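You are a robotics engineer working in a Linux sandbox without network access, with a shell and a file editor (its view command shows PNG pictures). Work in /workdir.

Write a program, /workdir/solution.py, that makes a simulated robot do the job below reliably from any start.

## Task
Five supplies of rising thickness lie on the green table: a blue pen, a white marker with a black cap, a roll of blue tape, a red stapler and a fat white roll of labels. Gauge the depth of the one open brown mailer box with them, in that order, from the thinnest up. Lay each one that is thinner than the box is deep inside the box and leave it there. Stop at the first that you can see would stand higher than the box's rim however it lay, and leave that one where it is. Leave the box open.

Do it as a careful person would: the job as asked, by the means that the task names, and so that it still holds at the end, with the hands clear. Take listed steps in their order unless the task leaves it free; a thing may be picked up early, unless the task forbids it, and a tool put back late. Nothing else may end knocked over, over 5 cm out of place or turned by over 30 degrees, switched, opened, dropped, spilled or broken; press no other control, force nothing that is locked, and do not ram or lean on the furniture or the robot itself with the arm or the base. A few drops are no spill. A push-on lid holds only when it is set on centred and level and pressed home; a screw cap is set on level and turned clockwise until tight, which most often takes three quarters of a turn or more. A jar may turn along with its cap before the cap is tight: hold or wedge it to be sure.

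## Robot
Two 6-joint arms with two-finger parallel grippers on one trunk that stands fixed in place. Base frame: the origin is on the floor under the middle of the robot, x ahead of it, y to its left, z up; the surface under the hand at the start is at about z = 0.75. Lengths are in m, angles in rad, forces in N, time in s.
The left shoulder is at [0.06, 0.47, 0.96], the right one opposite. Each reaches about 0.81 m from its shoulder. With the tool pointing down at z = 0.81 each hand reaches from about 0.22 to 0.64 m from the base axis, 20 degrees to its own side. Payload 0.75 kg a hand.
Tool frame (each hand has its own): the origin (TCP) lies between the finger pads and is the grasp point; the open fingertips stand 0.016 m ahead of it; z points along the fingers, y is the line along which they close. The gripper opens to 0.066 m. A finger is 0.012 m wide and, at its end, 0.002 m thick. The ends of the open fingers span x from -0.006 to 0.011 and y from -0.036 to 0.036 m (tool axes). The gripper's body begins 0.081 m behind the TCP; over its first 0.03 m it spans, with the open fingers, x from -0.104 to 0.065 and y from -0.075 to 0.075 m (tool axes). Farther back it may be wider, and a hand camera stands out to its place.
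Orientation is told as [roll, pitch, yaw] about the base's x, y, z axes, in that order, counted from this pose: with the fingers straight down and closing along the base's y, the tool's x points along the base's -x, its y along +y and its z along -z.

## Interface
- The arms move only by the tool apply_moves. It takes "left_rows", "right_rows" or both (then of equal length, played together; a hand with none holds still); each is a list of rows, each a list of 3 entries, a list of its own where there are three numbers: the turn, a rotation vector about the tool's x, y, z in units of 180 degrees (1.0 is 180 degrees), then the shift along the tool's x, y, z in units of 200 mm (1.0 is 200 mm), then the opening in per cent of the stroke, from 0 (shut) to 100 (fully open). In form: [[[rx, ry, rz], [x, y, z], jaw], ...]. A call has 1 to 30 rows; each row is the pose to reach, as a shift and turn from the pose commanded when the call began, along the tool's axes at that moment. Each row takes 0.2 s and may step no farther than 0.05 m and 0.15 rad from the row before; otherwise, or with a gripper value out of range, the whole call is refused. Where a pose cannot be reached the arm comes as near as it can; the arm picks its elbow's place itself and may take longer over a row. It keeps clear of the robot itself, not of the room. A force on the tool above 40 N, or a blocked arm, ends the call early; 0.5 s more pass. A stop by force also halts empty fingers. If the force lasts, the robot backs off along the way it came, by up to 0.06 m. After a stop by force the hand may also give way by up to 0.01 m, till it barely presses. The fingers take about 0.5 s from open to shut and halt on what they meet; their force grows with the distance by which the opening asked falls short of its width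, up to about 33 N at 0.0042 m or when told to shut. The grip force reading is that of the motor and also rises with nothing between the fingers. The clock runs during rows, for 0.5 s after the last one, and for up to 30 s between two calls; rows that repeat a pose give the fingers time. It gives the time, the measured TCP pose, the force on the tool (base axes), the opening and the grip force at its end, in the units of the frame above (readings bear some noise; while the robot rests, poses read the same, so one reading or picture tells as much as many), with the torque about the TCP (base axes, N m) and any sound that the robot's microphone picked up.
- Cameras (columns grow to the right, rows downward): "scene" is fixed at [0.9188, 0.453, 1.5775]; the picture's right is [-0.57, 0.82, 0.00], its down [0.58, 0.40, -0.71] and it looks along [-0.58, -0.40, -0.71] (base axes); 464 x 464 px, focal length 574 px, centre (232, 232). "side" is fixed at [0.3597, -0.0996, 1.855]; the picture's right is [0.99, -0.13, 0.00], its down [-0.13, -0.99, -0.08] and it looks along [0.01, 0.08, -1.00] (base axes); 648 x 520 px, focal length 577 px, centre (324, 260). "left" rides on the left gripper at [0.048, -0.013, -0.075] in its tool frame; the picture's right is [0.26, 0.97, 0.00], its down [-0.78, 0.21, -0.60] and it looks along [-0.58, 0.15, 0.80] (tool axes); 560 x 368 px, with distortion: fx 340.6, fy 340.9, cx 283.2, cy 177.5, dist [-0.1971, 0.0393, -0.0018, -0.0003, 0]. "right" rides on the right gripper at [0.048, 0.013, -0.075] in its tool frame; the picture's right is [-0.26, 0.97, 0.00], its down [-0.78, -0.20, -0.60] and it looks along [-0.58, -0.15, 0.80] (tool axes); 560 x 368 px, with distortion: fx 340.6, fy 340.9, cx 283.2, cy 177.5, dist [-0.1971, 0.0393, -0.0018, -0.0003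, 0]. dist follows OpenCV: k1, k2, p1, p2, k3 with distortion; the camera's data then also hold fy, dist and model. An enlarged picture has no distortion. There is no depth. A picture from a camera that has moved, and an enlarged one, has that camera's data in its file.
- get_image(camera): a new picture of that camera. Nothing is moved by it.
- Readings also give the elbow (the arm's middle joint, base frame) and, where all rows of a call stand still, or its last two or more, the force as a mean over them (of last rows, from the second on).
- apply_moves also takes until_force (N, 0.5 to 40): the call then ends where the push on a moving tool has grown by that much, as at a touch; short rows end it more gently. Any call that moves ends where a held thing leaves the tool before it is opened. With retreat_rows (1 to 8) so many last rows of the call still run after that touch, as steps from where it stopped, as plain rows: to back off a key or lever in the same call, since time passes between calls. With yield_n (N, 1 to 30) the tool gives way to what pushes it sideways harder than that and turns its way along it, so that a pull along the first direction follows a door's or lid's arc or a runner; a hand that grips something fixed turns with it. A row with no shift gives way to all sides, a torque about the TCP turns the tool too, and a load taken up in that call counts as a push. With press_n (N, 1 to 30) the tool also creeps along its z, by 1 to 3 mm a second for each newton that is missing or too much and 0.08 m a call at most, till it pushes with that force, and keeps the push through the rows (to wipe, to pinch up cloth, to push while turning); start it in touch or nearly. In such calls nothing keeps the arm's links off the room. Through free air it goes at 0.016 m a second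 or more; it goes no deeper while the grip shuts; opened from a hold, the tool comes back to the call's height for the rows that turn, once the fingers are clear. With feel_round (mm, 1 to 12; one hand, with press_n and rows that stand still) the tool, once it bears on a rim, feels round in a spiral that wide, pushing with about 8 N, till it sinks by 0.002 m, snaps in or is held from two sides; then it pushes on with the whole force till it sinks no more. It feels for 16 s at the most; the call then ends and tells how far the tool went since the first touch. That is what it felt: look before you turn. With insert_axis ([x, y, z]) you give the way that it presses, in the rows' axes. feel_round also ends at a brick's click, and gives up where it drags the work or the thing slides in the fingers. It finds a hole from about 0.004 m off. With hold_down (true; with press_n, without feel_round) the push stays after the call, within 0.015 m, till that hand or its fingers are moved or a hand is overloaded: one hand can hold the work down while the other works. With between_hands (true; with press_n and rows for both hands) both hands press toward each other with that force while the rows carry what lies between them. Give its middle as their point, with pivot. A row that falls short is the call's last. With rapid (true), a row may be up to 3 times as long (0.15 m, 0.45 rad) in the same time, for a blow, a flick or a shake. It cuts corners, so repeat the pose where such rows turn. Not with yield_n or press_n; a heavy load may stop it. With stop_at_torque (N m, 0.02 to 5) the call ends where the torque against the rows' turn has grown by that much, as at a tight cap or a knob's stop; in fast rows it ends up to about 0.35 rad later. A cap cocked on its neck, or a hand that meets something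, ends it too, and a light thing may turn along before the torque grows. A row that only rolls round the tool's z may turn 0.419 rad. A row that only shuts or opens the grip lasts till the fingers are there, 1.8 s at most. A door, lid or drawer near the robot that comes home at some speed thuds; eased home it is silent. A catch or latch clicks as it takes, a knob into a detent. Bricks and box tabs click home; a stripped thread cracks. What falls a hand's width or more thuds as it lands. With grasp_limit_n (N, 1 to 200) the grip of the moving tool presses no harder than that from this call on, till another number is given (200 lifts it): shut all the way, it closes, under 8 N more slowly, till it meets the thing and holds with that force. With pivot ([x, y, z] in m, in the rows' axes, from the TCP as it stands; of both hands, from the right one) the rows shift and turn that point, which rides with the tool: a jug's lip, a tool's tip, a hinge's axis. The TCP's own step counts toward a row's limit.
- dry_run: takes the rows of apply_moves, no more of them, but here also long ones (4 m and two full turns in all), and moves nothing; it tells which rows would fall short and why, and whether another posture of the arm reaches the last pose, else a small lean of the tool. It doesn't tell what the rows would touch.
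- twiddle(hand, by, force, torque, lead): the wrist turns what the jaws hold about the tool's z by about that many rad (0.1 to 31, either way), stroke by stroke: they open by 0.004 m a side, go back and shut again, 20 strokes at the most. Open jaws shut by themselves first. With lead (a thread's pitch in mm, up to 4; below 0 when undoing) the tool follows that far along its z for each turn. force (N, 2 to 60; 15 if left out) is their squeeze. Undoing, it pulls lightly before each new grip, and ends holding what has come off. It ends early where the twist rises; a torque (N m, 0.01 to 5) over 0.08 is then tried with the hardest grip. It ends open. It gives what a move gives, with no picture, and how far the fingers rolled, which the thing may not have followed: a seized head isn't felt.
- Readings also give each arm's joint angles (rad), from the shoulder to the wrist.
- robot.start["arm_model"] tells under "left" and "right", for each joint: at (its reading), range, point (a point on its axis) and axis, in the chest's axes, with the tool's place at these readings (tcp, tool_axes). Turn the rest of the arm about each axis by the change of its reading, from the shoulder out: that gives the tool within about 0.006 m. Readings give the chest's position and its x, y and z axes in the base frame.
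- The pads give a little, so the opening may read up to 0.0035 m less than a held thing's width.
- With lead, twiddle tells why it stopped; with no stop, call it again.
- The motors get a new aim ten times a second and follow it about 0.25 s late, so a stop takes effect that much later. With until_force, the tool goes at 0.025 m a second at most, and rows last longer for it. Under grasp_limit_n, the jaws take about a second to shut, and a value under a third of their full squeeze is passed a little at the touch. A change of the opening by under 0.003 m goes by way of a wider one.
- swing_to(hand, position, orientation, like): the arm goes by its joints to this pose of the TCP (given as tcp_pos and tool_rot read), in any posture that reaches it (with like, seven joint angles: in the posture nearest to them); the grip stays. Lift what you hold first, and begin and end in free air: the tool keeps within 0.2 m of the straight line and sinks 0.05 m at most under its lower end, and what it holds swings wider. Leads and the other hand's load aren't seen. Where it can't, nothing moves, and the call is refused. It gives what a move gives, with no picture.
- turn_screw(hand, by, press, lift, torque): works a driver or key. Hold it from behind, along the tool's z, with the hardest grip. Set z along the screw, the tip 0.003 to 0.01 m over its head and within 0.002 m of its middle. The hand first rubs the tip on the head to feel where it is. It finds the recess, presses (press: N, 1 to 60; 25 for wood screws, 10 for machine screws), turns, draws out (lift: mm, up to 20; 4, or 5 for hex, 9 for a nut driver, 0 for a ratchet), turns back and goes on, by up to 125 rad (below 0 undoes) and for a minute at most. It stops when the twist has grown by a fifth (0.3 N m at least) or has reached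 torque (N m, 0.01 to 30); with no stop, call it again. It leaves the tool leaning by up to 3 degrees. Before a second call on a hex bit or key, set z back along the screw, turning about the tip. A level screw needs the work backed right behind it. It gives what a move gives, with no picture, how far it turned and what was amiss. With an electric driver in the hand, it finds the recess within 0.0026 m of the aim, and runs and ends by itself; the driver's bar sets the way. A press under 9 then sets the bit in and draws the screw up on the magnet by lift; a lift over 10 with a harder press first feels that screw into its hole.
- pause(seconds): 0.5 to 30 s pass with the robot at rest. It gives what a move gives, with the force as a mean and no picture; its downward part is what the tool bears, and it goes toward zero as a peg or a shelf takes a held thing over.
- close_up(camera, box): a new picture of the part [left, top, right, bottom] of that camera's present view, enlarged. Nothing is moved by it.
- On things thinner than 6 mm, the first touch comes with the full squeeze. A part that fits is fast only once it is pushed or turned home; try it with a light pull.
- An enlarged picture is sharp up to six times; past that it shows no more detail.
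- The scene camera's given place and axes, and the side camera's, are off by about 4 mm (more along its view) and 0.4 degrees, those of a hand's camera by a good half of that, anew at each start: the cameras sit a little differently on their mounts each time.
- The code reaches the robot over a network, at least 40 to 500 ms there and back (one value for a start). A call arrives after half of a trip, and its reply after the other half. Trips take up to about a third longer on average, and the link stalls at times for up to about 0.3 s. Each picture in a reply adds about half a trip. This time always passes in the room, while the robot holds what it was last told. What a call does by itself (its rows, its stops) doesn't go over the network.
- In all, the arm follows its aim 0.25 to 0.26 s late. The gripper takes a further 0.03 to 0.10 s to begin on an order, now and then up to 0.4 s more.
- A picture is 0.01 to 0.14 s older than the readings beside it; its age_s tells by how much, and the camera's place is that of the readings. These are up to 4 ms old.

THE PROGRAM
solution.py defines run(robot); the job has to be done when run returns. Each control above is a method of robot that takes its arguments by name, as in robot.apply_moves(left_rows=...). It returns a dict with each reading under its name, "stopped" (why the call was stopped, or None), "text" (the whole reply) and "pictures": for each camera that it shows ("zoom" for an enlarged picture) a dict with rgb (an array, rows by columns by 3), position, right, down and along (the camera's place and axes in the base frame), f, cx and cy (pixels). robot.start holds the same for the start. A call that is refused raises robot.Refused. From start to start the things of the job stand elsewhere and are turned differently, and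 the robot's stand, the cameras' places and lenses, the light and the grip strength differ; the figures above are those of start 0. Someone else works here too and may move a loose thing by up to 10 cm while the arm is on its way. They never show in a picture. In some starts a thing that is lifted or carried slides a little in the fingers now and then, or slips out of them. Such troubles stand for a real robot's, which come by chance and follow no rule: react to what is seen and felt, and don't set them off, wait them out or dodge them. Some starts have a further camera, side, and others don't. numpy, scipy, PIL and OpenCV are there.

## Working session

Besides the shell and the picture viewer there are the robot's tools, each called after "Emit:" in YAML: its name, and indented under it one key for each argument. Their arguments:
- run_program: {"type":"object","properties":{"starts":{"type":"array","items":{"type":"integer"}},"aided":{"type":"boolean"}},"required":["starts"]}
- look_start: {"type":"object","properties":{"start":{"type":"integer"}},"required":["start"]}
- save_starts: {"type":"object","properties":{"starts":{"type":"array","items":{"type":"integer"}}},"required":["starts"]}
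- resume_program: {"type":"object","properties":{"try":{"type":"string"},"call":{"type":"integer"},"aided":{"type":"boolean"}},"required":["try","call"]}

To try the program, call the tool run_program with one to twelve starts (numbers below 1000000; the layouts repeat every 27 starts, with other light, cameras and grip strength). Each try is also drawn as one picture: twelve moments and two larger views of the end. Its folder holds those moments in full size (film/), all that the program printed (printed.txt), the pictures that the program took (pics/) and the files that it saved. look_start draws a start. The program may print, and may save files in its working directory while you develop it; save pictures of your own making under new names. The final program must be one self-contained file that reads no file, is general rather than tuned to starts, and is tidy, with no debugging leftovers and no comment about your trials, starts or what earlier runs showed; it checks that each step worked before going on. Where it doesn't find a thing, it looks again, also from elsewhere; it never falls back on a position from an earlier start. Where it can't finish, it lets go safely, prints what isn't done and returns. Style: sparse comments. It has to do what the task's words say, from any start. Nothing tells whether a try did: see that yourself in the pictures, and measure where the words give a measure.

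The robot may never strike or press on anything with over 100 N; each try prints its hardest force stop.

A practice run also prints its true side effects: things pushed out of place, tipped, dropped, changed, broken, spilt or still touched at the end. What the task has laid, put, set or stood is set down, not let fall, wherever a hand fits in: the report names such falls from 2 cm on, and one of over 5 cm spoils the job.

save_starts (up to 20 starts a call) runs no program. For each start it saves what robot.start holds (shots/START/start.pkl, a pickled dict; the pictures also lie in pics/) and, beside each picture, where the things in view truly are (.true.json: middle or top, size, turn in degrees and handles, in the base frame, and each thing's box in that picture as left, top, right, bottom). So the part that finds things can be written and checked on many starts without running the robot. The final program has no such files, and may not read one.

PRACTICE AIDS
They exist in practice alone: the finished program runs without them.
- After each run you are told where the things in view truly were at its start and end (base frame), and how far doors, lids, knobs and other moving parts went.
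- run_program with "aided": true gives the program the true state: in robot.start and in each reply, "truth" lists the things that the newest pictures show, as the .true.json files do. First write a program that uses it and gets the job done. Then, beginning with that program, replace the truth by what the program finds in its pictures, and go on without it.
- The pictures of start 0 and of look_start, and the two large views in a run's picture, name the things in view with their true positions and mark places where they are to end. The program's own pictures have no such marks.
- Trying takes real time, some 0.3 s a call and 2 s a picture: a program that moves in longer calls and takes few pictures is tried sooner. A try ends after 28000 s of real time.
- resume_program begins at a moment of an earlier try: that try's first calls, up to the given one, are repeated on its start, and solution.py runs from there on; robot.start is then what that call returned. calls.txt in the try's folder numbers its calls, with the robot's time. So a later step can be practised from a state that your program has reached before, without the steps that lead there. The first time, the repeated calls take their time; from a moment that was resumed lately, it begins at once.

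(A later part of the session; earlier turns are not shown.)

Emit:
run_program:
  starts: [3,9,17,18,19,21,22,23,24,25]
  aided: true

```text
start 3: the program ran to its end; ended at 332 s after 159 calls; force stops 8, the hardest at 40 N; side effects: none; picture: runs/014_start3/film.png
truly, at the start (base frame, m): pen middle [0.329, 0.115, 0.755], turned -45.0 degrees; mailer box top [0.67, -0.006, 0.753], turned 89.0 degrees; marker pen middle [0.408, -0.096, 0.759], turned 179.0 degrees; masking tape middle [0.37, 0.3, 0.762], turned 114.0 degrees; stapler middle [0.304, -0.224, 0.766], turned -15.0 degrees; mailer box lid middle [0.463, -0.001, 0.97], turned to 112.2 degrees (shut 0.0, open 112.0); front flap middle [0.395, 0.0, 1.148], turned to 90.0 degrees (shut 0.0, open 90.0); dust flap middle [0.491, -0.169, 0.981], turned to 0.0 degrees (shut 0.0, open 60.0); stapler arm middle [0.305, -0.224, 0.791], turned to -0.0 degrees (shut 0.0, open 9.0); dust flap middle [0.498, 0.165, 0.981], turned to 0.0 degrees (shut 0.0, open 60.0); label roll middle [0.37, -0.369, 0.803], turned -90.0 degrees; mailer box middle [0.669, -0.006, 0.792], turned 89.0 degrees
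truly, at the end (base frame, m): pen middle [0.268, 0.013, 0.756], turned 99.0 degrees; mailer box top [0.671, -0.006, 0.753], turned 89.0 degrees; marker pen middle [0.408, -0.096, 0.759], turned 179.0 degrees; masking tape middle [0.37, 0.3, 0.762], turned 114.0 degrees; stapler middle [0.304, -0.224, 0.766], turned -15.0 degrees; stapler arm middle [0.305, -0.224, 0.791], turned to -0.0 degrees (shut 0.0, open 9.0); label roll middle [0.37, -0.369, 0.803], turned -90.0 degrees; front flap middle [0.373, 0.001, 1.139], turned to 90.1 degrees (shut 0.0, open 90.0); dust flap middle [0.481, -0.164, 0.979], turned to -7.4 degrees (shut 0.0, open 60.0); dust flap middle [0.489, 0.166, 0.979], turned to 0.4 degrees (shut 0.0, open 60.0); mailer box lid middle [0.454, -0.001, 0.966], turned to 116.3 degrees (shut 0.0, open 112.0)
truly, parts that move: mailer box lid turns from 0 (shut) to 112 (open) degrees: 112.2 at the start, 112.2 to 116.3 on the way, 116.3 at the end; front flap turns from 0 (shut) to 90 (open) degrees: 90 at the start, 0 to 90.1 on the way, 90.1 at the end; dust flap turns from 0 (shut) to 60 (open) degrees: 0 at the start, 0 to 0 on the way, 0 at the end; stapler arm turns from 0 (shut) to 9 (open) degrees: -0 at the start, -0 to -0 on the way, -0 at the end; dust flap turns from 0 (shut) to 60 (open) degrees: 0 at the start, 0 to 0 on the way, 0 at the end; dust flap turns from 0 (shut) to 60 (open) degrees: -5.8 at the start, -7.4 to -5.8 on the way, -7.4 at the end; dust flap turns from 0 (shut) to 60 (open) degrees: 0 at the start, 0 to 0.2 on the way, 0.2 at the end; dust flap turns from 0 (shut) to 60 (open) degrees: -7 at the start, -7 to -7 on the way, -7 at the end
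The box is 80 mm deep: it takes the pen, marker, tape, stapler.
Trying again: the pen has moved.
Trying again: the fingers did not get the pen.
Trying again: the right arm halted (stopped in row 10 (right hand): the force on the tool passed its limit at 40 N (the readings are from after the stop); the commanded pose is now the measured one).
Trying again: the right arm halted (stopped in row 8 (right hand): the force on the tool passed its limit at 40 N (the readings are from after the stop); the commanded pose is now the measured one).
Trying again: the pen met something before it was down.
Trying again: the right arm halted (stopped in row 22 (right hand): the force on the tool passed its limit at 40 N (the readings are from after the stop); the commanded pose is now the measured one).
Trying again: the box has moved.
Trying again: the right arm halted (stopped in row 6 (right hand): the force on the tool passed its limit at 40 N (the readings are from after the stop); the commanded pose is now the measured one).
Trying again: the right arm halted (stopped in row 9 (right hand): the force on the tool passed its limit at 40 N (the readings are from after the stop); the commanded pose is now the measured one).
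Trying again: the right arm halted (stopped in row 4 (right hand): the force on the tool passed its limit at 40 N (the readings are from after the stop); the commanded pose is now the measured one).
Not done: not in the box: pen, marker, tape, stapler

start 9: the program ran to its end; ended at 390 s after 164 calls; force stops 0; side effects: none; picture: runs/014_start9/film.png
truly, at the start (base frame, m): pen middle [0.313, 0.076, 0.755], turned 15.0 degrees; mailer box top [0.685, -0.004, 0.753], turned 95.0 degrees; marker pen middle [0.406, -0.085, 0.759], turned 168.0 degrees; masking tape middle [0.297, 0.353, 0.762], turned -91.0 degrees; stapler middle [0.247, -0.288, 0.766], turned -47.0 degrees; front flap middle [0.4, -0.031, 1.144], turned to 87.2 degrees (shut 0.0, open 90.0); dust flap middle [0.489, 0.146, 0.98], turned to 0.0 degrees (shut 0.0, open 60.0); dust flap middle [0.52, -0.187, 0.98], turned to 0.2 degrees (shut 0.0, open 60.0); mailer box lid middle [0.473, -0.024, 0.968], turned to 114.4 degrees (shut 0.0, open 112.0); stapler arm middle [0.248, -0.289, 0.791], turned to -0.0 degrees (shut 0.0, open 9.0); label roll middle [0.353, -0.45, 0.803], turned -90.0 degrees
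truly, at the end (base frame, m): pen middle [0.663, 0.137, 0.757], turned -177.0 degrees; mailer box top [0.686, 0.018, 0.753], turned 97.0 degrees; masking tape middle [0.297, 0.353, 0.762], turned -91.0 degrees; stapler middle [0.247, -0.288, 0.766], turned -47.0 degrees; front flap middle [0.2, -0.043, 0.862], turned to 95.2 degrees (shut 0.0, open 90.0); stapler arm middle [0.248, -0.289, 0.791], turned to -0.0 degrees (shut 0.0, open 9.0); dust flap middle [0.373, 0.145, 0.878], turned to -3.6 degrees (shut 0.0, open 60.0); dust flap middle [0.414, -0.185, 0.878], turned to 0.9 degrees (shut 0.0, open 60.0); mailer box lid middle [0.388, -0.019, 0.845], turned to 175.0 degrees (shut 0.0, open 112.0); label roll middle [0.353, -0.45, 0.803], turned -90.0 degrees
truly, parts that move: front flap turns from 0 (shut) to 90 (open) degrees: 87.2 at the start, 87.2 to 95.2 on the way, 95.2 at the end; dust flap turns from 0 (shut) to 60 (open) degrees: 0 at the start, 0 to 0 on the way, 0 at the end; dust flap turns from 0 (shut) to 60 (open) degrees: 0.2 at the start, 0.2 to 0.2 on the way, 0.2 at the end; mailer box lid turns from 0 (shut) to 112 (open) degrees: 114.4 at the start, 114.4 to 175 on the way, 175 at the end; stapler arm turns from 0 (shut) to 9 (open) degrees: -0 at the start, -0 to -0 on the way, -0 at the end; dust flap turns from 0 (shut) to 60 (open) degrees: 0 at the start, -4.3 to 0.9 on the way, 0.9 at the end; front flap turns from 0 (shut) to 90 (open) degrees: 0 at the start, 0 to 0 on the way, 0 at the end; mailer box lid turns from 0 (shut) to 112 (open) degrees: 114.4 at the start, 114.4 to 114.4 on the way, 114.4 at the end
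The box is 79 mm deep: it takes the pen, marker, tape, stapler.
Trying again: not found: marker.
Trying again: not found: marker.
Trying again: not found: marker.
Trying again: not found: marker.
Trying again: not found: marker.
Trying again: not found: marker.
Trying again: not found: marker.
Trying again: not found: marker.
Trying again: not found: marker.
Trying again: not found: marker.
Trying again: not found: marker.
Trying again: not found: marker.
Not done: not in the box: marker, tape, stapler

start 17: the program ran to its end; ended at 591 s after 301 calls; force stops 0; side effects: none; picture: runs/014_start17/film.png
truly, at the start (base frame, m): pen middle [0.383, 0.106, 0.755], turned -101.0 degrees; mailer box top [0.648, 0.047, 0.753], turned 89.0 degrees; marker pen middle [0.225, -0.128, 0.759], turned -115.0 degrees; masking tape middle [0.341, 0.32, 0.762], turned -142.0 degrees; stapler middle [0.341, -0.263, 0.766], turned 124.0 degrees; front flap middle [0.373, 0.05, 1.148], turned to 89.2 degrees (shut 0.0, open 90.0); dust flap middle [0.474, 0.216, 0.981], turned to 0.2 degrees (shut 0.0, open 60.0); mailer box lid middle [0.44, 0.05, 0.97], turned to 112.2 degrees (shut 0.0, open 112.0); dust flap middle [0.47, -0.118, 0.981], turned to 0.2 degrees (shut 0.0, open 60.0); stapler arm middle [0.34, -0.262, 0.791], turned to -0.0 degrees (shut 0.0, open 9.0)
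truly, at the end (base frame, m): pen middle [0.682, 0.11, 0.758], turned 104.0 degrees; mailer box top [0.65, 0.043, 0.753], turned 89.0 degrees; marker pen middle [0.589, 0.103, 0.762], turned 106.0 degrees; masking tape middle [0.614, -0.036, 0.765], turned -1.0 degrees; stapler middle [0.636, 0.1, 0.769], turned 109.0 degrees; front flap middle [0.368, 0.048, 1.146], turned to 89.0 degrees (shut 0.0, open 90.0); label roll middle [0.315, -0.45, 0.803], turned -90.0 degrees; mailer box lid middle [0.439, 0.047, 0.969], turned to 113.4 degrees (shut 0.0, open 112.0); dust flap middle [0.473, 0.214, 0.98], turned to 1.1 degrees (shut 0.0, open 60.0); dust flap middle [0.468, -0.122, 0.98], turned to 1.0 degrees (shut 0.0, open 60.0)
truly, parts that move: front flap turns from 0 (shut) to 90 (open) degrees: 89.2 at the start, 0 to 89.2 on the way, 89 at the end; dust flap turns from 0 (shut) to 60 (open) degrees: 0.2 at the start, 0.2 to 0.9 on the way, 0.9 at the end; mailer box lid turns from 0 (shut) to 112 (open) degrees: 112.2 at the start, 112.2 to 113.4 on the way, 113.4 at the end; dust flap turns from 0 (shut) to 60 (open) degrees: 0.2 at the start, 0.2 to 0.9 on the way, 0.9 at the end; stapler arm turns from 0 (shut) to 9 (open) degrees: -0 at the start, -0 to 0.2 on the way, -0 at the end; front flap turns from 0 (shut) to 90 (open) degrees: 88.9 at the start, 88.9 to 88.9 on the way, 88.9 at the end; front flap turns from 0 (shut) to 90 (open) degrees: 0 at the start, 0 to 0 on the way, 0 at the end; mailer box lid turns from 0 (shut) to 112 (open) degrees: 112.3 at the start, 112.3 to 112.4 on the way, 112.4 at the end
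The box is 81 mm deep: it takes the pen, marker, tape, stapler.
Done.

start 18: the program ran to its end; ended at 306 s after 166 calls; force stops 0; side effects: none; picture: runs/014_start18/film.png
truly, at the start (base frame, m): pen middle [0.332, 0.007, 0.755], turned -73.0 degrees; mailer box top [0.714, -0.131, 0.753], turned 5.0 degrees; marker pen middle [0.338, -0.217, 0.759], turned 130.0 degrees; masking tape middle [0.369, 0.293, 0.762], turned 74.0 degrees; stapler middle [0.413, -0.337, 0.766], turned 160.0 degrees; dust flap middle [0.533, 0.03, 0.981], turned to 0.0 degrees (shut 0.0, open 60.0); stapler arm middle [0.412, -0.337, 0.791], turned to -0.0 degrees (shut 0.0, open 9.0); mailer box lid middle [0.697, 0.076, 0.97], turned to 112.2 degrees (shut 0.0, open 112.0); front flap middle [0.691, 0.143, 1.148], turned to 90.0 degrees (shut 0.0, open 90.0); label roll middle [0.351, -0.55, 0.803], turned -90.0 degrees
truly, at the end (base frame, m): pen middle [0.624, -0.204, 0.758], turned -59.0 degrees; mailer box top [0.714, -0.131, 0.753], turned 5.0 degrees; marker pen middle [0.735, -0.178, 0.761], turned -140.0 degrees; masking tape middle [0.634, -0.071, 0.765], turned -117.0 degrees; stapler middle [0.714, -0.136, 0.769], turned -145.0 degrees
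truly, parts that move: dust flap turns from 0 (shut) to 60 (open) degrees: 0 at the start, 0 to 0.1 on the way, 0.1 at the end; stapler arm turns from 0 (shut) to 9 (open) degrees: -0 at the start, -0 to -0 on the way, -0 at the end; mailer box lid turns from 0 (shut) to 112 (open) degrees: 112.2 at the start, 112.2 to 112.3 on the way, 112.3 at the end; front flap turns from 0 (shut) to 90 (open) degrees: 90 at the start, 0 to 90 on the way, 0 at the end; dust flap turns from 0 (shut) to 60 (open) degrees: 0 at the start, 0 to 0.1 on the way, 0.1 at the end; dust flap turns from 0 (shut) to 60 (open) degrees: 0 at the start, 0 to 0.1 on the way, 0.1 at the end; front flap turns from 0 (shut) to 90 (open) degrees: 0 at the start, 0 to 0 on the way, 0 at the end; front flap turns from 0 (shut) to 90 (open) degrees: 90 at the start, 90 to 90 on the way, 90 at the end
The box is 81 mm deep: it takes the pen, marker, tape, stapler.
Trying again: the pen has moved.
Done.

start 19: the program ran to its end; ended at 752 s after 344 calls; force stops 0; side effects: stapler tipped; picture: runs/014_start19/film.png
truly, at the start (base frame, m): pen middle [0.39, 0.127, 0.755], turned -61.0 degrees; mailer box top [0.629, -0.006, 0.753], turned 2.0 degrees; marker pen middle [0.302, -0.119, 0.759], turned 22.0 degrees; masking tape middle [0.334, 0.329, 0.762], turned -111.0 degrees; stapler middle [0.293, -0.24, 0.766], turned 45.0 degrees; dust flap middle [0.454, 0.163, 0.981], turned to 0.0 degrees (shut 0.0, open 60.0); stapler arm middle [0.294, -0.239, 0.791], turned to -0.0 degrees (shut 0.0, open 9.0); mailer box lid middle [0.62, 0.202, 0.97], turned to 112.6 degrees (shut 0.0, open 112.0); front flap middle [0.617, 0.268, 1.148], turned to 85.7 degrees (shut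 0.0, open 90.0); mailer box middle [0.629, -0.005, 0.792], turned 2.0 degrees; label roll middle [0.266, -0.45, 0.803], turned -90.0 degrees
truly, at the end (base frame, m): pen middle [0.557, -0.095, 0.757], turned 13.0 degrees; mailer box top [0.629, -0.006, 0.753], turned 2.0 degrees; marker pen middle [0.644, -0.031, 0.761], turned 166.0 degrees; masking tape middle [0.562, 0.063, 0.765], turned -154.0 degrees; stapler middle [0.572, -0.095, 0.775], turned -166.0 degrees; label roll middle [0.266, -0.45, 0.803], turned -90.0 degrees; dust flap middle [0.454, 0.163, 0.981], turned to 0.2 degrees (shut 0.0, open 60.0)
truly, parts that move: dust flap turns from 0 (shut) to 60 (open) degrees: 0 at the start, 0 to 0.2 on the way, 0.2 at the end; stapler arm turns from 0 (shut) to 9 (open) degrees: -0 at the start, -0 to 0.1 on the way, -0 at the end; mailer box lid turns from 0 (shut) to 112 (open) degrees: 112.6 at the start, 112.6 to 112.8 on the way, 112.8 at the end; front flap turns from 0 (shut) to 90 (open) degrees: 85.7 at the start, 0 to 85.7 on the way, 85.7 at the end; dust flap turns from 0 (shut) to 60 (open) degrees: 0 at the start, 0 to 0.1 on the way, 0.1 at the end; dust flap turns from 0 (shut) to 60 (open) degrees: 0 at the start, 0 to 0 on the way, 0 at the end; front flap turns from 0 (shut) to 90 (open) degrees: 0 at the start, 0 to 0 on the way, 0 at the end; front flap turns from 0 (shut) to 90 (open) degrees: 85.7 at the start, 85.7 to 85.7 on the way, 85.7 at the end
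The box is 81 mm deep: it takes the pen, marker, tape, stapler.
Trying again: not found: stapler.
Trying again: not found: stapler.
Trying again: not found: stapler.
Trying again: not found: stapler.
Trying again: not found: stapler.
Trying again: not found: stapler.
Trying again: not found: stapler.
Trying again: not found: stapler.
Trying again: not found: stapler.
Trying again: not found: stapler.
Trying again: not found: stapler.
Not done: not in the box: stapler

start 21: the program ran to its end; ended at 246 s after 137 calls; force stops 0; side effects: none; picture: runs/014_start21/film.png
truly, at the start (base frame, m): pen middle [0.265, 0.219, 0.755], turned 157.0 degrees; mailer box top [0.587, 0.08, 0.753], turned -169.0 degrees; marker pen middle [0.278, 0.052, 0.759], turned 20.0 degrees; masking tape middle [0.329, 0.371, 0.762], turned 131.0 degrees; stapler middle [0.266, -0.095, 0.766], turned 72.0 degrees; dust flap middle [0.458, -0.125, 0.981], turned to 0.0 degrees (shut 0.0, open 60.0); stapler arm middle [0.266, -0.094, 0.791], turned to -0.0 degrees (shut 0.0, open 9.0); mailer box lid middle [0.628, -0.123, 0.97], turned to 112.2 degrees (shut 0.0, open 112.0); front flap middle [0.641, -0.19, 1.148], turned to 90.0 degrees (shut 0.0, open 90.0); mailer box middle [0.587, 0.079, 0.792], turned -169.0 degrees; bagged navy top middle [0.617, 0.477, 0.782], turned -88.0 degrees; label roll middle [0.32, -0.355, 0.803], turned -90.0 degrees; bagged checked shirt middle [0.672, 0.491, 0.763], turned -89.0 degrees; dust flap middle [0.786, -0.059, 0.981], turned to 0.0 degrees (shut 0.0, open 60.0)
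truly, at the end (base frame, m): pen middle [0.53, -0.01, 0.757], turned -13.0 degrees; mailer box top [0.589, 0.083, 0.753], turned -169.0 degrees; marker pen middle [0.507, 0.132, 0.762], turned -136.0 degrees; masking tape middle [0.65, 0.123, 0.765], turned -177.0 degrees; stapler middle [0.555, 0.042, 0.769], turned 154.0 degrees; label roll middle [0.32, -0.355, 0.803], turned -90.0 degrees; dust flap middle [0.458, -0.124, 0.98], turned to 0.5 degrees (shut 0.0, open 60.0)
truly, parts that move: dust flap turns from 0 (shut) to 60 (open) degrees: 0 at the start, 0 to 0 on the way, 0 at the end; stapler arm turns from 0 (shut) to 9 (open) degrees: -0 at the start, -0 to -0 on the way, -0 at the end; mailer box lid turns from 0 (shut) to 112 (open) degrees: 112.2 at the start, 112.2 to 113.3 on the way, 113.3 at the end; front flap turns from 0 (shut) to 90 (open) degrees: 90 at the start, 0 to 90 on the way, 0 at the end; dust flap turns from 0 (shut) to 60 (open) degrees: 0 at the start, 0 to 0.1 on the way, 0.1 at the end; dust flap turns from 0 (shut) to 60 (open) degrees: 0 at the start, 0 to 0.5 on the way, 0.5 at the end; front flap turns from 0 (shut) to 90 (open) degrees: 0 at the start, 0 to 0 on the way, 0 at the end; front flap turns from 0 (shut) to 90 (open) degrees: 90 at the start, 90 to 90 on the way, 90 at the end
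The box is 80 mm deep: it takes the pen, marker, tape, stapler.
Trying again: the stapler is not where it was seen.
Done.

start 22: the program ran to its end; ended at 235 s after 127 calls; force stops 0; side effects: none; picture: runs/014_start22/film.png
truly, at the start (base frame, m): pen middle [0.329, 0.015, 0.755], turned 36.0 degrees; mailer box top [0.641, -0.011, 0.753], turned -172.0 degrees; marker pen middle [0.301, -0.107, 0.759], turned 157.0 degrees; masking tape middle [0.266, 0.374, 0.762], turned 17.0 degrees; stapler middle [0.258, -0.254, 0.766], turned -140.0 degrees; dust flap middle [0.499, -0.208, 0.981], turned to 0.0 degrees (shut 0.0, open 60.0); stapler arm middle [0.257, -0.255, 0.791], turned to -0.0 degrees (shut 0.0, open 9.0); mailer box lid middle [0.669, -0.217, 0.97], turned to 112.2 degrees (shut 0.0, open 112.0); label roll middle [0.252, -0.45, 0.803], turned -90.0 degrees; front flap middle [0.678, -0.284, 1.148], turned to 90.0 degrees (shut 0.0, open 90.0); bagged grey top middle [0.579, -0.441, 0.783], turned -91.0 degrees; mailer box middle [0.641, -0.012, 0.792], turned -172.0 degrees; bagged light blue top middle [0.579, -0.472, 0.798], turned -88.0 degrees; bagged black top middle [0.607, -0.434, 0.764], turned -92.0 degrees; bagged rainbow top middle [0.635, -0.512, 0.815], turned -93.0 degrees
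truly, at the end (base frame, m): pen middle [0.645, -0.089, 0.759], turned 36.0 degrees; mailer box top [0.641, -0.011, 0.753], turned -172.0 degrees; marker pen middle [0.603, -0.074, 0.762], turned -147.0 degrees; masking tape middle [0.543, 0.042, 0.765], turned 111.0 degrees; stapler middle [0.583, -0.03, 0.769], turned 18.0 degrees; label roll middle [0.252, -0.45, 0.803], turned -90.0 degrees; dust flap middle [0.499, -0.208, 0.981], turned to 0.0 degrees (shut 0.0, open 60.0)
truly, parts that move: dust flap turns from 0 (shut) to 60 (open) degrees: 0 at the start, 0 to 0 on the way, 0 at the end; stapler arm turns from 0 (shut) to 9 (open) degrees: -0 at the start, -0 to 0.5 on the way, -0 at the end; mailer box lid turns from 0 (shut) to 112 (open) degrees: 112.2 at the start, 112.2 to 112.2 on the way, 112.2 at the end; front flap turns from 0 (shut) to 90 (open) degrees: 90 at the start, 0 to 90 on the way, 0 at the end; dust flap turns from 0 (shut) to 60 (open) degrees: 0 at the start, 0 to 0 on the way, 0 at the end; mailer box lid turns from 0 (shut) to 112 (open) degrees: 112.2 at the start, 112.2 to 112.2 on the way, 112.2 at the end; dust flap turns from 0 (shut) to 60 (open) degrees: 0 at the start, 0 to 0 on the way, 0 at the end; front flap turns from 0 (shut) to 90 (open) degrees: 0 at the start, 0 to 0 on the way, 0 at the end
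The box is 81 mm deep: it takes the pen, marker, tape, stapler.
Done.

start 23: the program ran to its end; ended at 222 s after 128 calls; force stops 0; side effects: none; picture: runs/014_start23/film.png
truly, at the start (base frame, m): pen middle [0.359, -0.025, 0.755], turned 118.0 degrees; mailer box top [0.62, -0.026, 0.753], turned 172.0 degrees; marker pen middle [0.267, -0.02, 0.759], turned 85.0 degrees; masking tape middle [0.354, 0.341, 0.762], turned 49.0 degrees; stapler middle [0.394, -0.272, 0.766], turned -178.0 degrees; dust flap middle [0.43, -0.176, 0.981], turned to -0.0 degrees (shut 0.0, open 60.0); stapler arm middle [0.393, -0.272, 0.791], turned to -0.0 degrees (shut 0.0, open 9.0); mailer box lid middle [0.591, -0.231, 0.97], turned to 112.2 degrees (shut 0.0, open 112.0); front flap middle [0.582, -0.299, 1.148], turned to 90.0 degrees (shut 0.0, open 90.0); label roll middle [0.331, -0.5, 0.803], turned -90.0 degrees; mailer box middle [0.62, -0.027, 0.792], turned 172.0 degrees
truly, at the end (base frame, m): pen middle [0.636, 0.021, 0.759], turned 117.0 degrees; mailer box top [0.62, -0.026, 0.753], turned 172.0 degrees; marker pen middle [0.535, -0.097, 0.761], turned 175.0 degrees; masking tape middle [0.54, 0.044, 0.765], turned -80.0 degrees; stapler middle [0.561, -0.064, 0.769], turned 173.0 degrees; dust flap middle [0.43, -0.177, 0.981], turned to 0.0 degrees (shut 0.0, open 60.0); label roll middle [0.331, -0.5, 0.803], turned -90.0 degrees
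truly, parts that move: dust flap turns from 0 (shut) to 60 (open) degrees: -0 at the start, -0 to -0 on the way, 0 at the end; stapler arm turns from 0 (shut) to 9 (open) degrees: -0 at the start, -0 to 0.2 on the way, -0 at the end; mailer box lid turns from 0 (shut) to 112 (open) degrees: 112.2 at the start, 112.2 to 112.3 on the way, 112.3 at the end; front flap turns from 0 (shut) to 90 (open) degrees: 90 at the start, 0 to 90 on the way, 90 at the end; mailer box lid turns from 0 (shut) to 112 (open) degrees: 112.2 at the start, 112.2 to 112.2 on the way, 112.2 at the end; dust flap turns from 0 (shut) to 60 (open) degrees: -0 at the start, -0 to -0 on the way, 0 at the end; dust flap turns from 0 (shut) to 60 (open) degrees: 0 at the start, 0 to 0.1 on the way, 0.1 at the end; front flap turns from 0 (shut) to 90 (open) degrees: 0 at the start, 0 to 0 on the way, 0 at the end
The box is 81 mm deep: it takes the pen, marker, tape, stapler.
Done.

start 24: the program ran to its end; ended at 285 s after 165 calls; force stops 0; side effects: none; picture: runs/014_start24/film.png
truly, at the start (base frame, m): pen middle [0.265, 0.288, 0.755], turned 122.0 degrees; mailer box top [0.569, 0.123, 0.753], turned 168.0 degrees; marker pen middle [0.267, 0.1, 0.759], turned 8.0 degrees; masking tape middle [0.336, 0.482, 0.762], turned -83.0 degrees; stapler middle [0.239, -0.086, 0.766], turned -61.0 degrees; dust flap middle [0.37, -0.015, 0.981], turned to 0.0 degrees (shut 0.0, open 60.0); stapler arm middle [0.24, -0.087, 0.791], turned to -0.0 degrees (shut 0.0, open 9.0); mailer box lid middle [0.527, -0.08, 0.97], turned to 112.2 degrees (shut 0.0, open 112.0); front flap middle [0.514, -0.147, 1.148], turned to 90.0 degrees (shut 0.0, open 90.0); mailer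 box middle [0.569, 0.122, 0.792], turned 168.0 degrees; bagged navy top middle [0.617, 0.527, 0.782], turned -88.0 degrees; label roll middle [0.243, -0.35, 0.803], turned -90.0 degrees; dust flap middle [0.698, -0.083, 0.981], turned to 0.0 degrees (shut 0.0, open 60.0); bagged checked shirt middle [0.672, 0.541, 0.763], turned -89.0 degrees
truly, at the end (base frame, m): pen middle [0.632, 0.212, 0.757], turned -15.0 degrees; mailer box top [0.569, 0.123, 0.753], turned 168.0 degrees; marker pen middle [0.505, 0.105, 0.762], turned 141.0 degrees; masking tape middle [0.646, 0.128, 0.765], turned -26.0 degrees; stapler middle [0.525, 0.189, 0.769], turned 121.0 degrees; label roll middle [0.243, -0.35, 0.803], turned -90.0 degrees; dust flap middle [0.369, -0.016, 0.981], turned to 0.4 degrees (shut 0.0, open 60.0)
truly, parts that move: dust flap turns from 0 (shut) to 60 (open) degrees: 0 at the start, 0 to 0.3 on the way, 0.3 at the end; stapler arm turns from 0 (shut) to 9 (open) degrees: -0 at the start, -0 to -0 on the way, -0 at the end; mailer box lid turns from 0 (shut) to 112 (open) degrees: 112.2 at the start, 112.2 to 112.6 on the way, 112.6 at the end; front flap turns from 0 (shut) to 90 (open) degrees: 90 at the start, 0 to 90.1 on the way, 0 at the end; dust flap turns from 0 (shut) to 60 (open) degrees: 0 at the start, 0 to 0.2 on the way, 0.2 at the end; dust flap turns from 0 (shut) to 60 (open) degrees: 0 at the start, 0 to 0.4 on the way, 0.4 at the end; mailer box lid turns from 0 (shut) to 112 (open) degrees: 112.2 at the start, 112.2 to 112.4 on the way, 112.4 at the end; front flap turns from 0 (shut) to 90 (open) degrees: 0 at the start, 0 to 0 on the way, 0 at the end
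The box is 80 mm deep: it takes the pen, marker, tape, stapler.
Done.

start 25: the program ran to its end; ended at 636 s after 310 calls; force stops 0; side effects: none; picture: runs/014_start25/film.png
truly, at the start (base frame, m): pen middle [0.352, 0.035, 0.755], turned -11.0 degrees; mailer box top [0.633, -0.034, 0.753], turned 101.0 degrees; marker pen middle [0.23, -0.057, 0.759], turned -79.0 degrees; masking tape middle [0.398, 0.296, 0.762], turned 122.0 degrees; stapler middle [0.326, -0.363, 0.766], turned 31.0 degrees; dust flap middle [0.429, 0.097, 0.981], turned to 0.0 degrees (shut 0.0, open 60.0); front flap middle [0.363, -0.087, 1.148], turned to 90.0 degrees (shut 0.0, open 90.0); mailer box lid middle [0.429, -0.074, 0.97], turned to 112.2 degrees (shut 0.0, open 112.0); dust flap middle [0.493, -0.232, 0.981], turned to 0.0 degrees (shut 0.0, open 60.0); mailer box middle [0.632, -0.034, 0.792], turned 101.0 degrees; bagged navy top middle [0.617, 0.427, 0.782], turned -88.0 degrees; stapler arm middle [0.327, -0.362, 0.791], turned to -0.0 degrees (shut 0.0, open 9.0)
truly, at the end (base frame, m): pen middle [0.529, 0.001, 0.759], turned -61.0 degrees; mailer box top [0.633, -0.034, 0.753], turned 101.0 degrees; marker pen middle [0.576, 0.014, 0.762], turned 120.0 degrees; masking tape middle [0.615, -0.133, 0.765], turned -95.0 degrees; stapler middle [0.611, 0.038, 0.769], turned -55.0 degrees; front flap middle [0.361, -0.087, 1.148], turned to 90.0 degrees (shut 0.0, open 90.0); dust flap middle [0.428, 0.097, 0.981], turned to 0.3 degrees (shut 0.0, open 60.0); mailer box lid middle [0.429, -0.074, 0.97], turned to 112.5 degrees (shut 0.0, open 112.0); label roll middle [0.32, -0.488, 0.803], turned -90.0 degrees; dust flap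 middle [0.492, -0.232, 0.981], turned to 0.3 degrees (shut 0.0, open 60.0)
truly, parts that move: dust flap turns from 0 (shut) to 60 (open) degrees: 0 at the start, 0 to 0.3 on the way, 0.3 at the end; front flap turns from 0 (shut) to 90 (open) degrees: 90 at the start, 0 to 90 on the way, 90 at the end; mailer box lid turns from 0 (shut) to 112 (open) degrees: 112.2 at the start, 112.2 to 112.5 on the way, 112.5 at the end; dust flap turns from 0 (shut) to 60 (open) degrees: 0 at the start, 0 to 0 on the way, 0 at the end; stapler arm turns from 0 (shut) to 9 (open) degrees: -0 at the start, -0 to -0 on the way, -0 at the end; front flap turns from 0 (shut) to 90 (open) degrees: 90 at the start, 90 to 90 on the way, 90 at the end; front flap turns from 0 (shut) to 90 (open) degrees: 0 at the start, 0 to 0 on the way, 0 at the end; front flap turns from 0 (shut) to 90 (open) degrees: 90 at the start, 90 to 90 on the way, 90 at the end
The box is 79 mm deep: it takes the pen, marker, tape, stapler.
Trying again: the left arm halted (stopped in row 18 (left hand): the arm was blocked (arm near the robot's body); the commanded pose is now the measured one).
Trying again: the marker met something before it was down.
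Trying again: the right arm halted (row 1 steps farther than a row can; nothing moved).
Trying again: the marker met something before it was down.
Done.
```

```bash
cd /workdir; ls; ls runs; wc -l src/*; cat mk.sh; cat show.sh; cat brief.sh
```

```text
a_things.py
an1.py
an2.py
brief.sh
cal1.pkl
cal1.py
cal2.py
dev.py
feas.py
feas2.py
lib.py
m1.py
m2.py
m3.py
m4.py
mk.sh
mont.py
ov.py
ov2.py
ov3.py
ov4.py
ov5.py
pics
runs
shots
show.sh
solution.py
src
src_old
start0
t_box.py
t_fol.py
t_gap.py
t_hard.py
t_job.py
t_line.py
t_plan.py
t_route.py
t_swing.py
t_things.py
tab.py
tab2.py
v
v_box.py
v_false.py
v_fol.py
v_pics.py
v_things.py
003_start0
004_start13
005_start12
005_start13
005_start15
007_start0
007_start12
008_start17
008_start3
008_start9
009_start0
009_start1
009_start2
009_start4
010_start0
010_start1
011_start0
012_start0
012_start1
012_start2
012_start4
013_start10
013_start12
013_start13
013_start14
013_start15
013_start16
013_start20
013_start26
013_start5
013_start6
013_start7
013_start8
014_start17
014_start18
014_start19
014_start21
014_start22
014_start23
014_start24
014_start25
014_start3
014_start9
  135 src/a_kin.py
  317 src/b_world.py
  240 src/c_plan.py
  425 src/d_see.py
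  169 src/e_arm.py
  260 src/f_job.py
   51 src/x_debug.py
   52 src/x_exp3.py
   73 src/x_job.py
   17 src/x_truth.py
 1739 total
cat src/a_kin.py src/b_world.py src/c_plan.py src/d_see.py src/e_arm.py src/f_job.py > all.tmp
if [ "$1" = final ]; then grep -v -E '^\s*DEBUG\(' all.tmp > solution.py; else cat all.tmp src/x_debug.py > solution.py; fi
rm all.tmp; python -c "import solution"
grep -v -E "^(left_|right_|chest|t:|stops|.*joints allow)" $1/log.txt | cut -c1-190
for d in "$@"; do echo "== $d"; grep -E "Trying|Done|Not done|Traceback|Error|unswing" $d/log.txt | cut -c1-150; grep -E "^  swing" $d/log.txt | awk '{ if ($2>0.25 || $2<-0.25) print }'; grep "^go" $d/log.txt | tr -d '[]' | awk '{ if (m=="" || $4<m) m=$4 } END {print "min room", m}'; done
```

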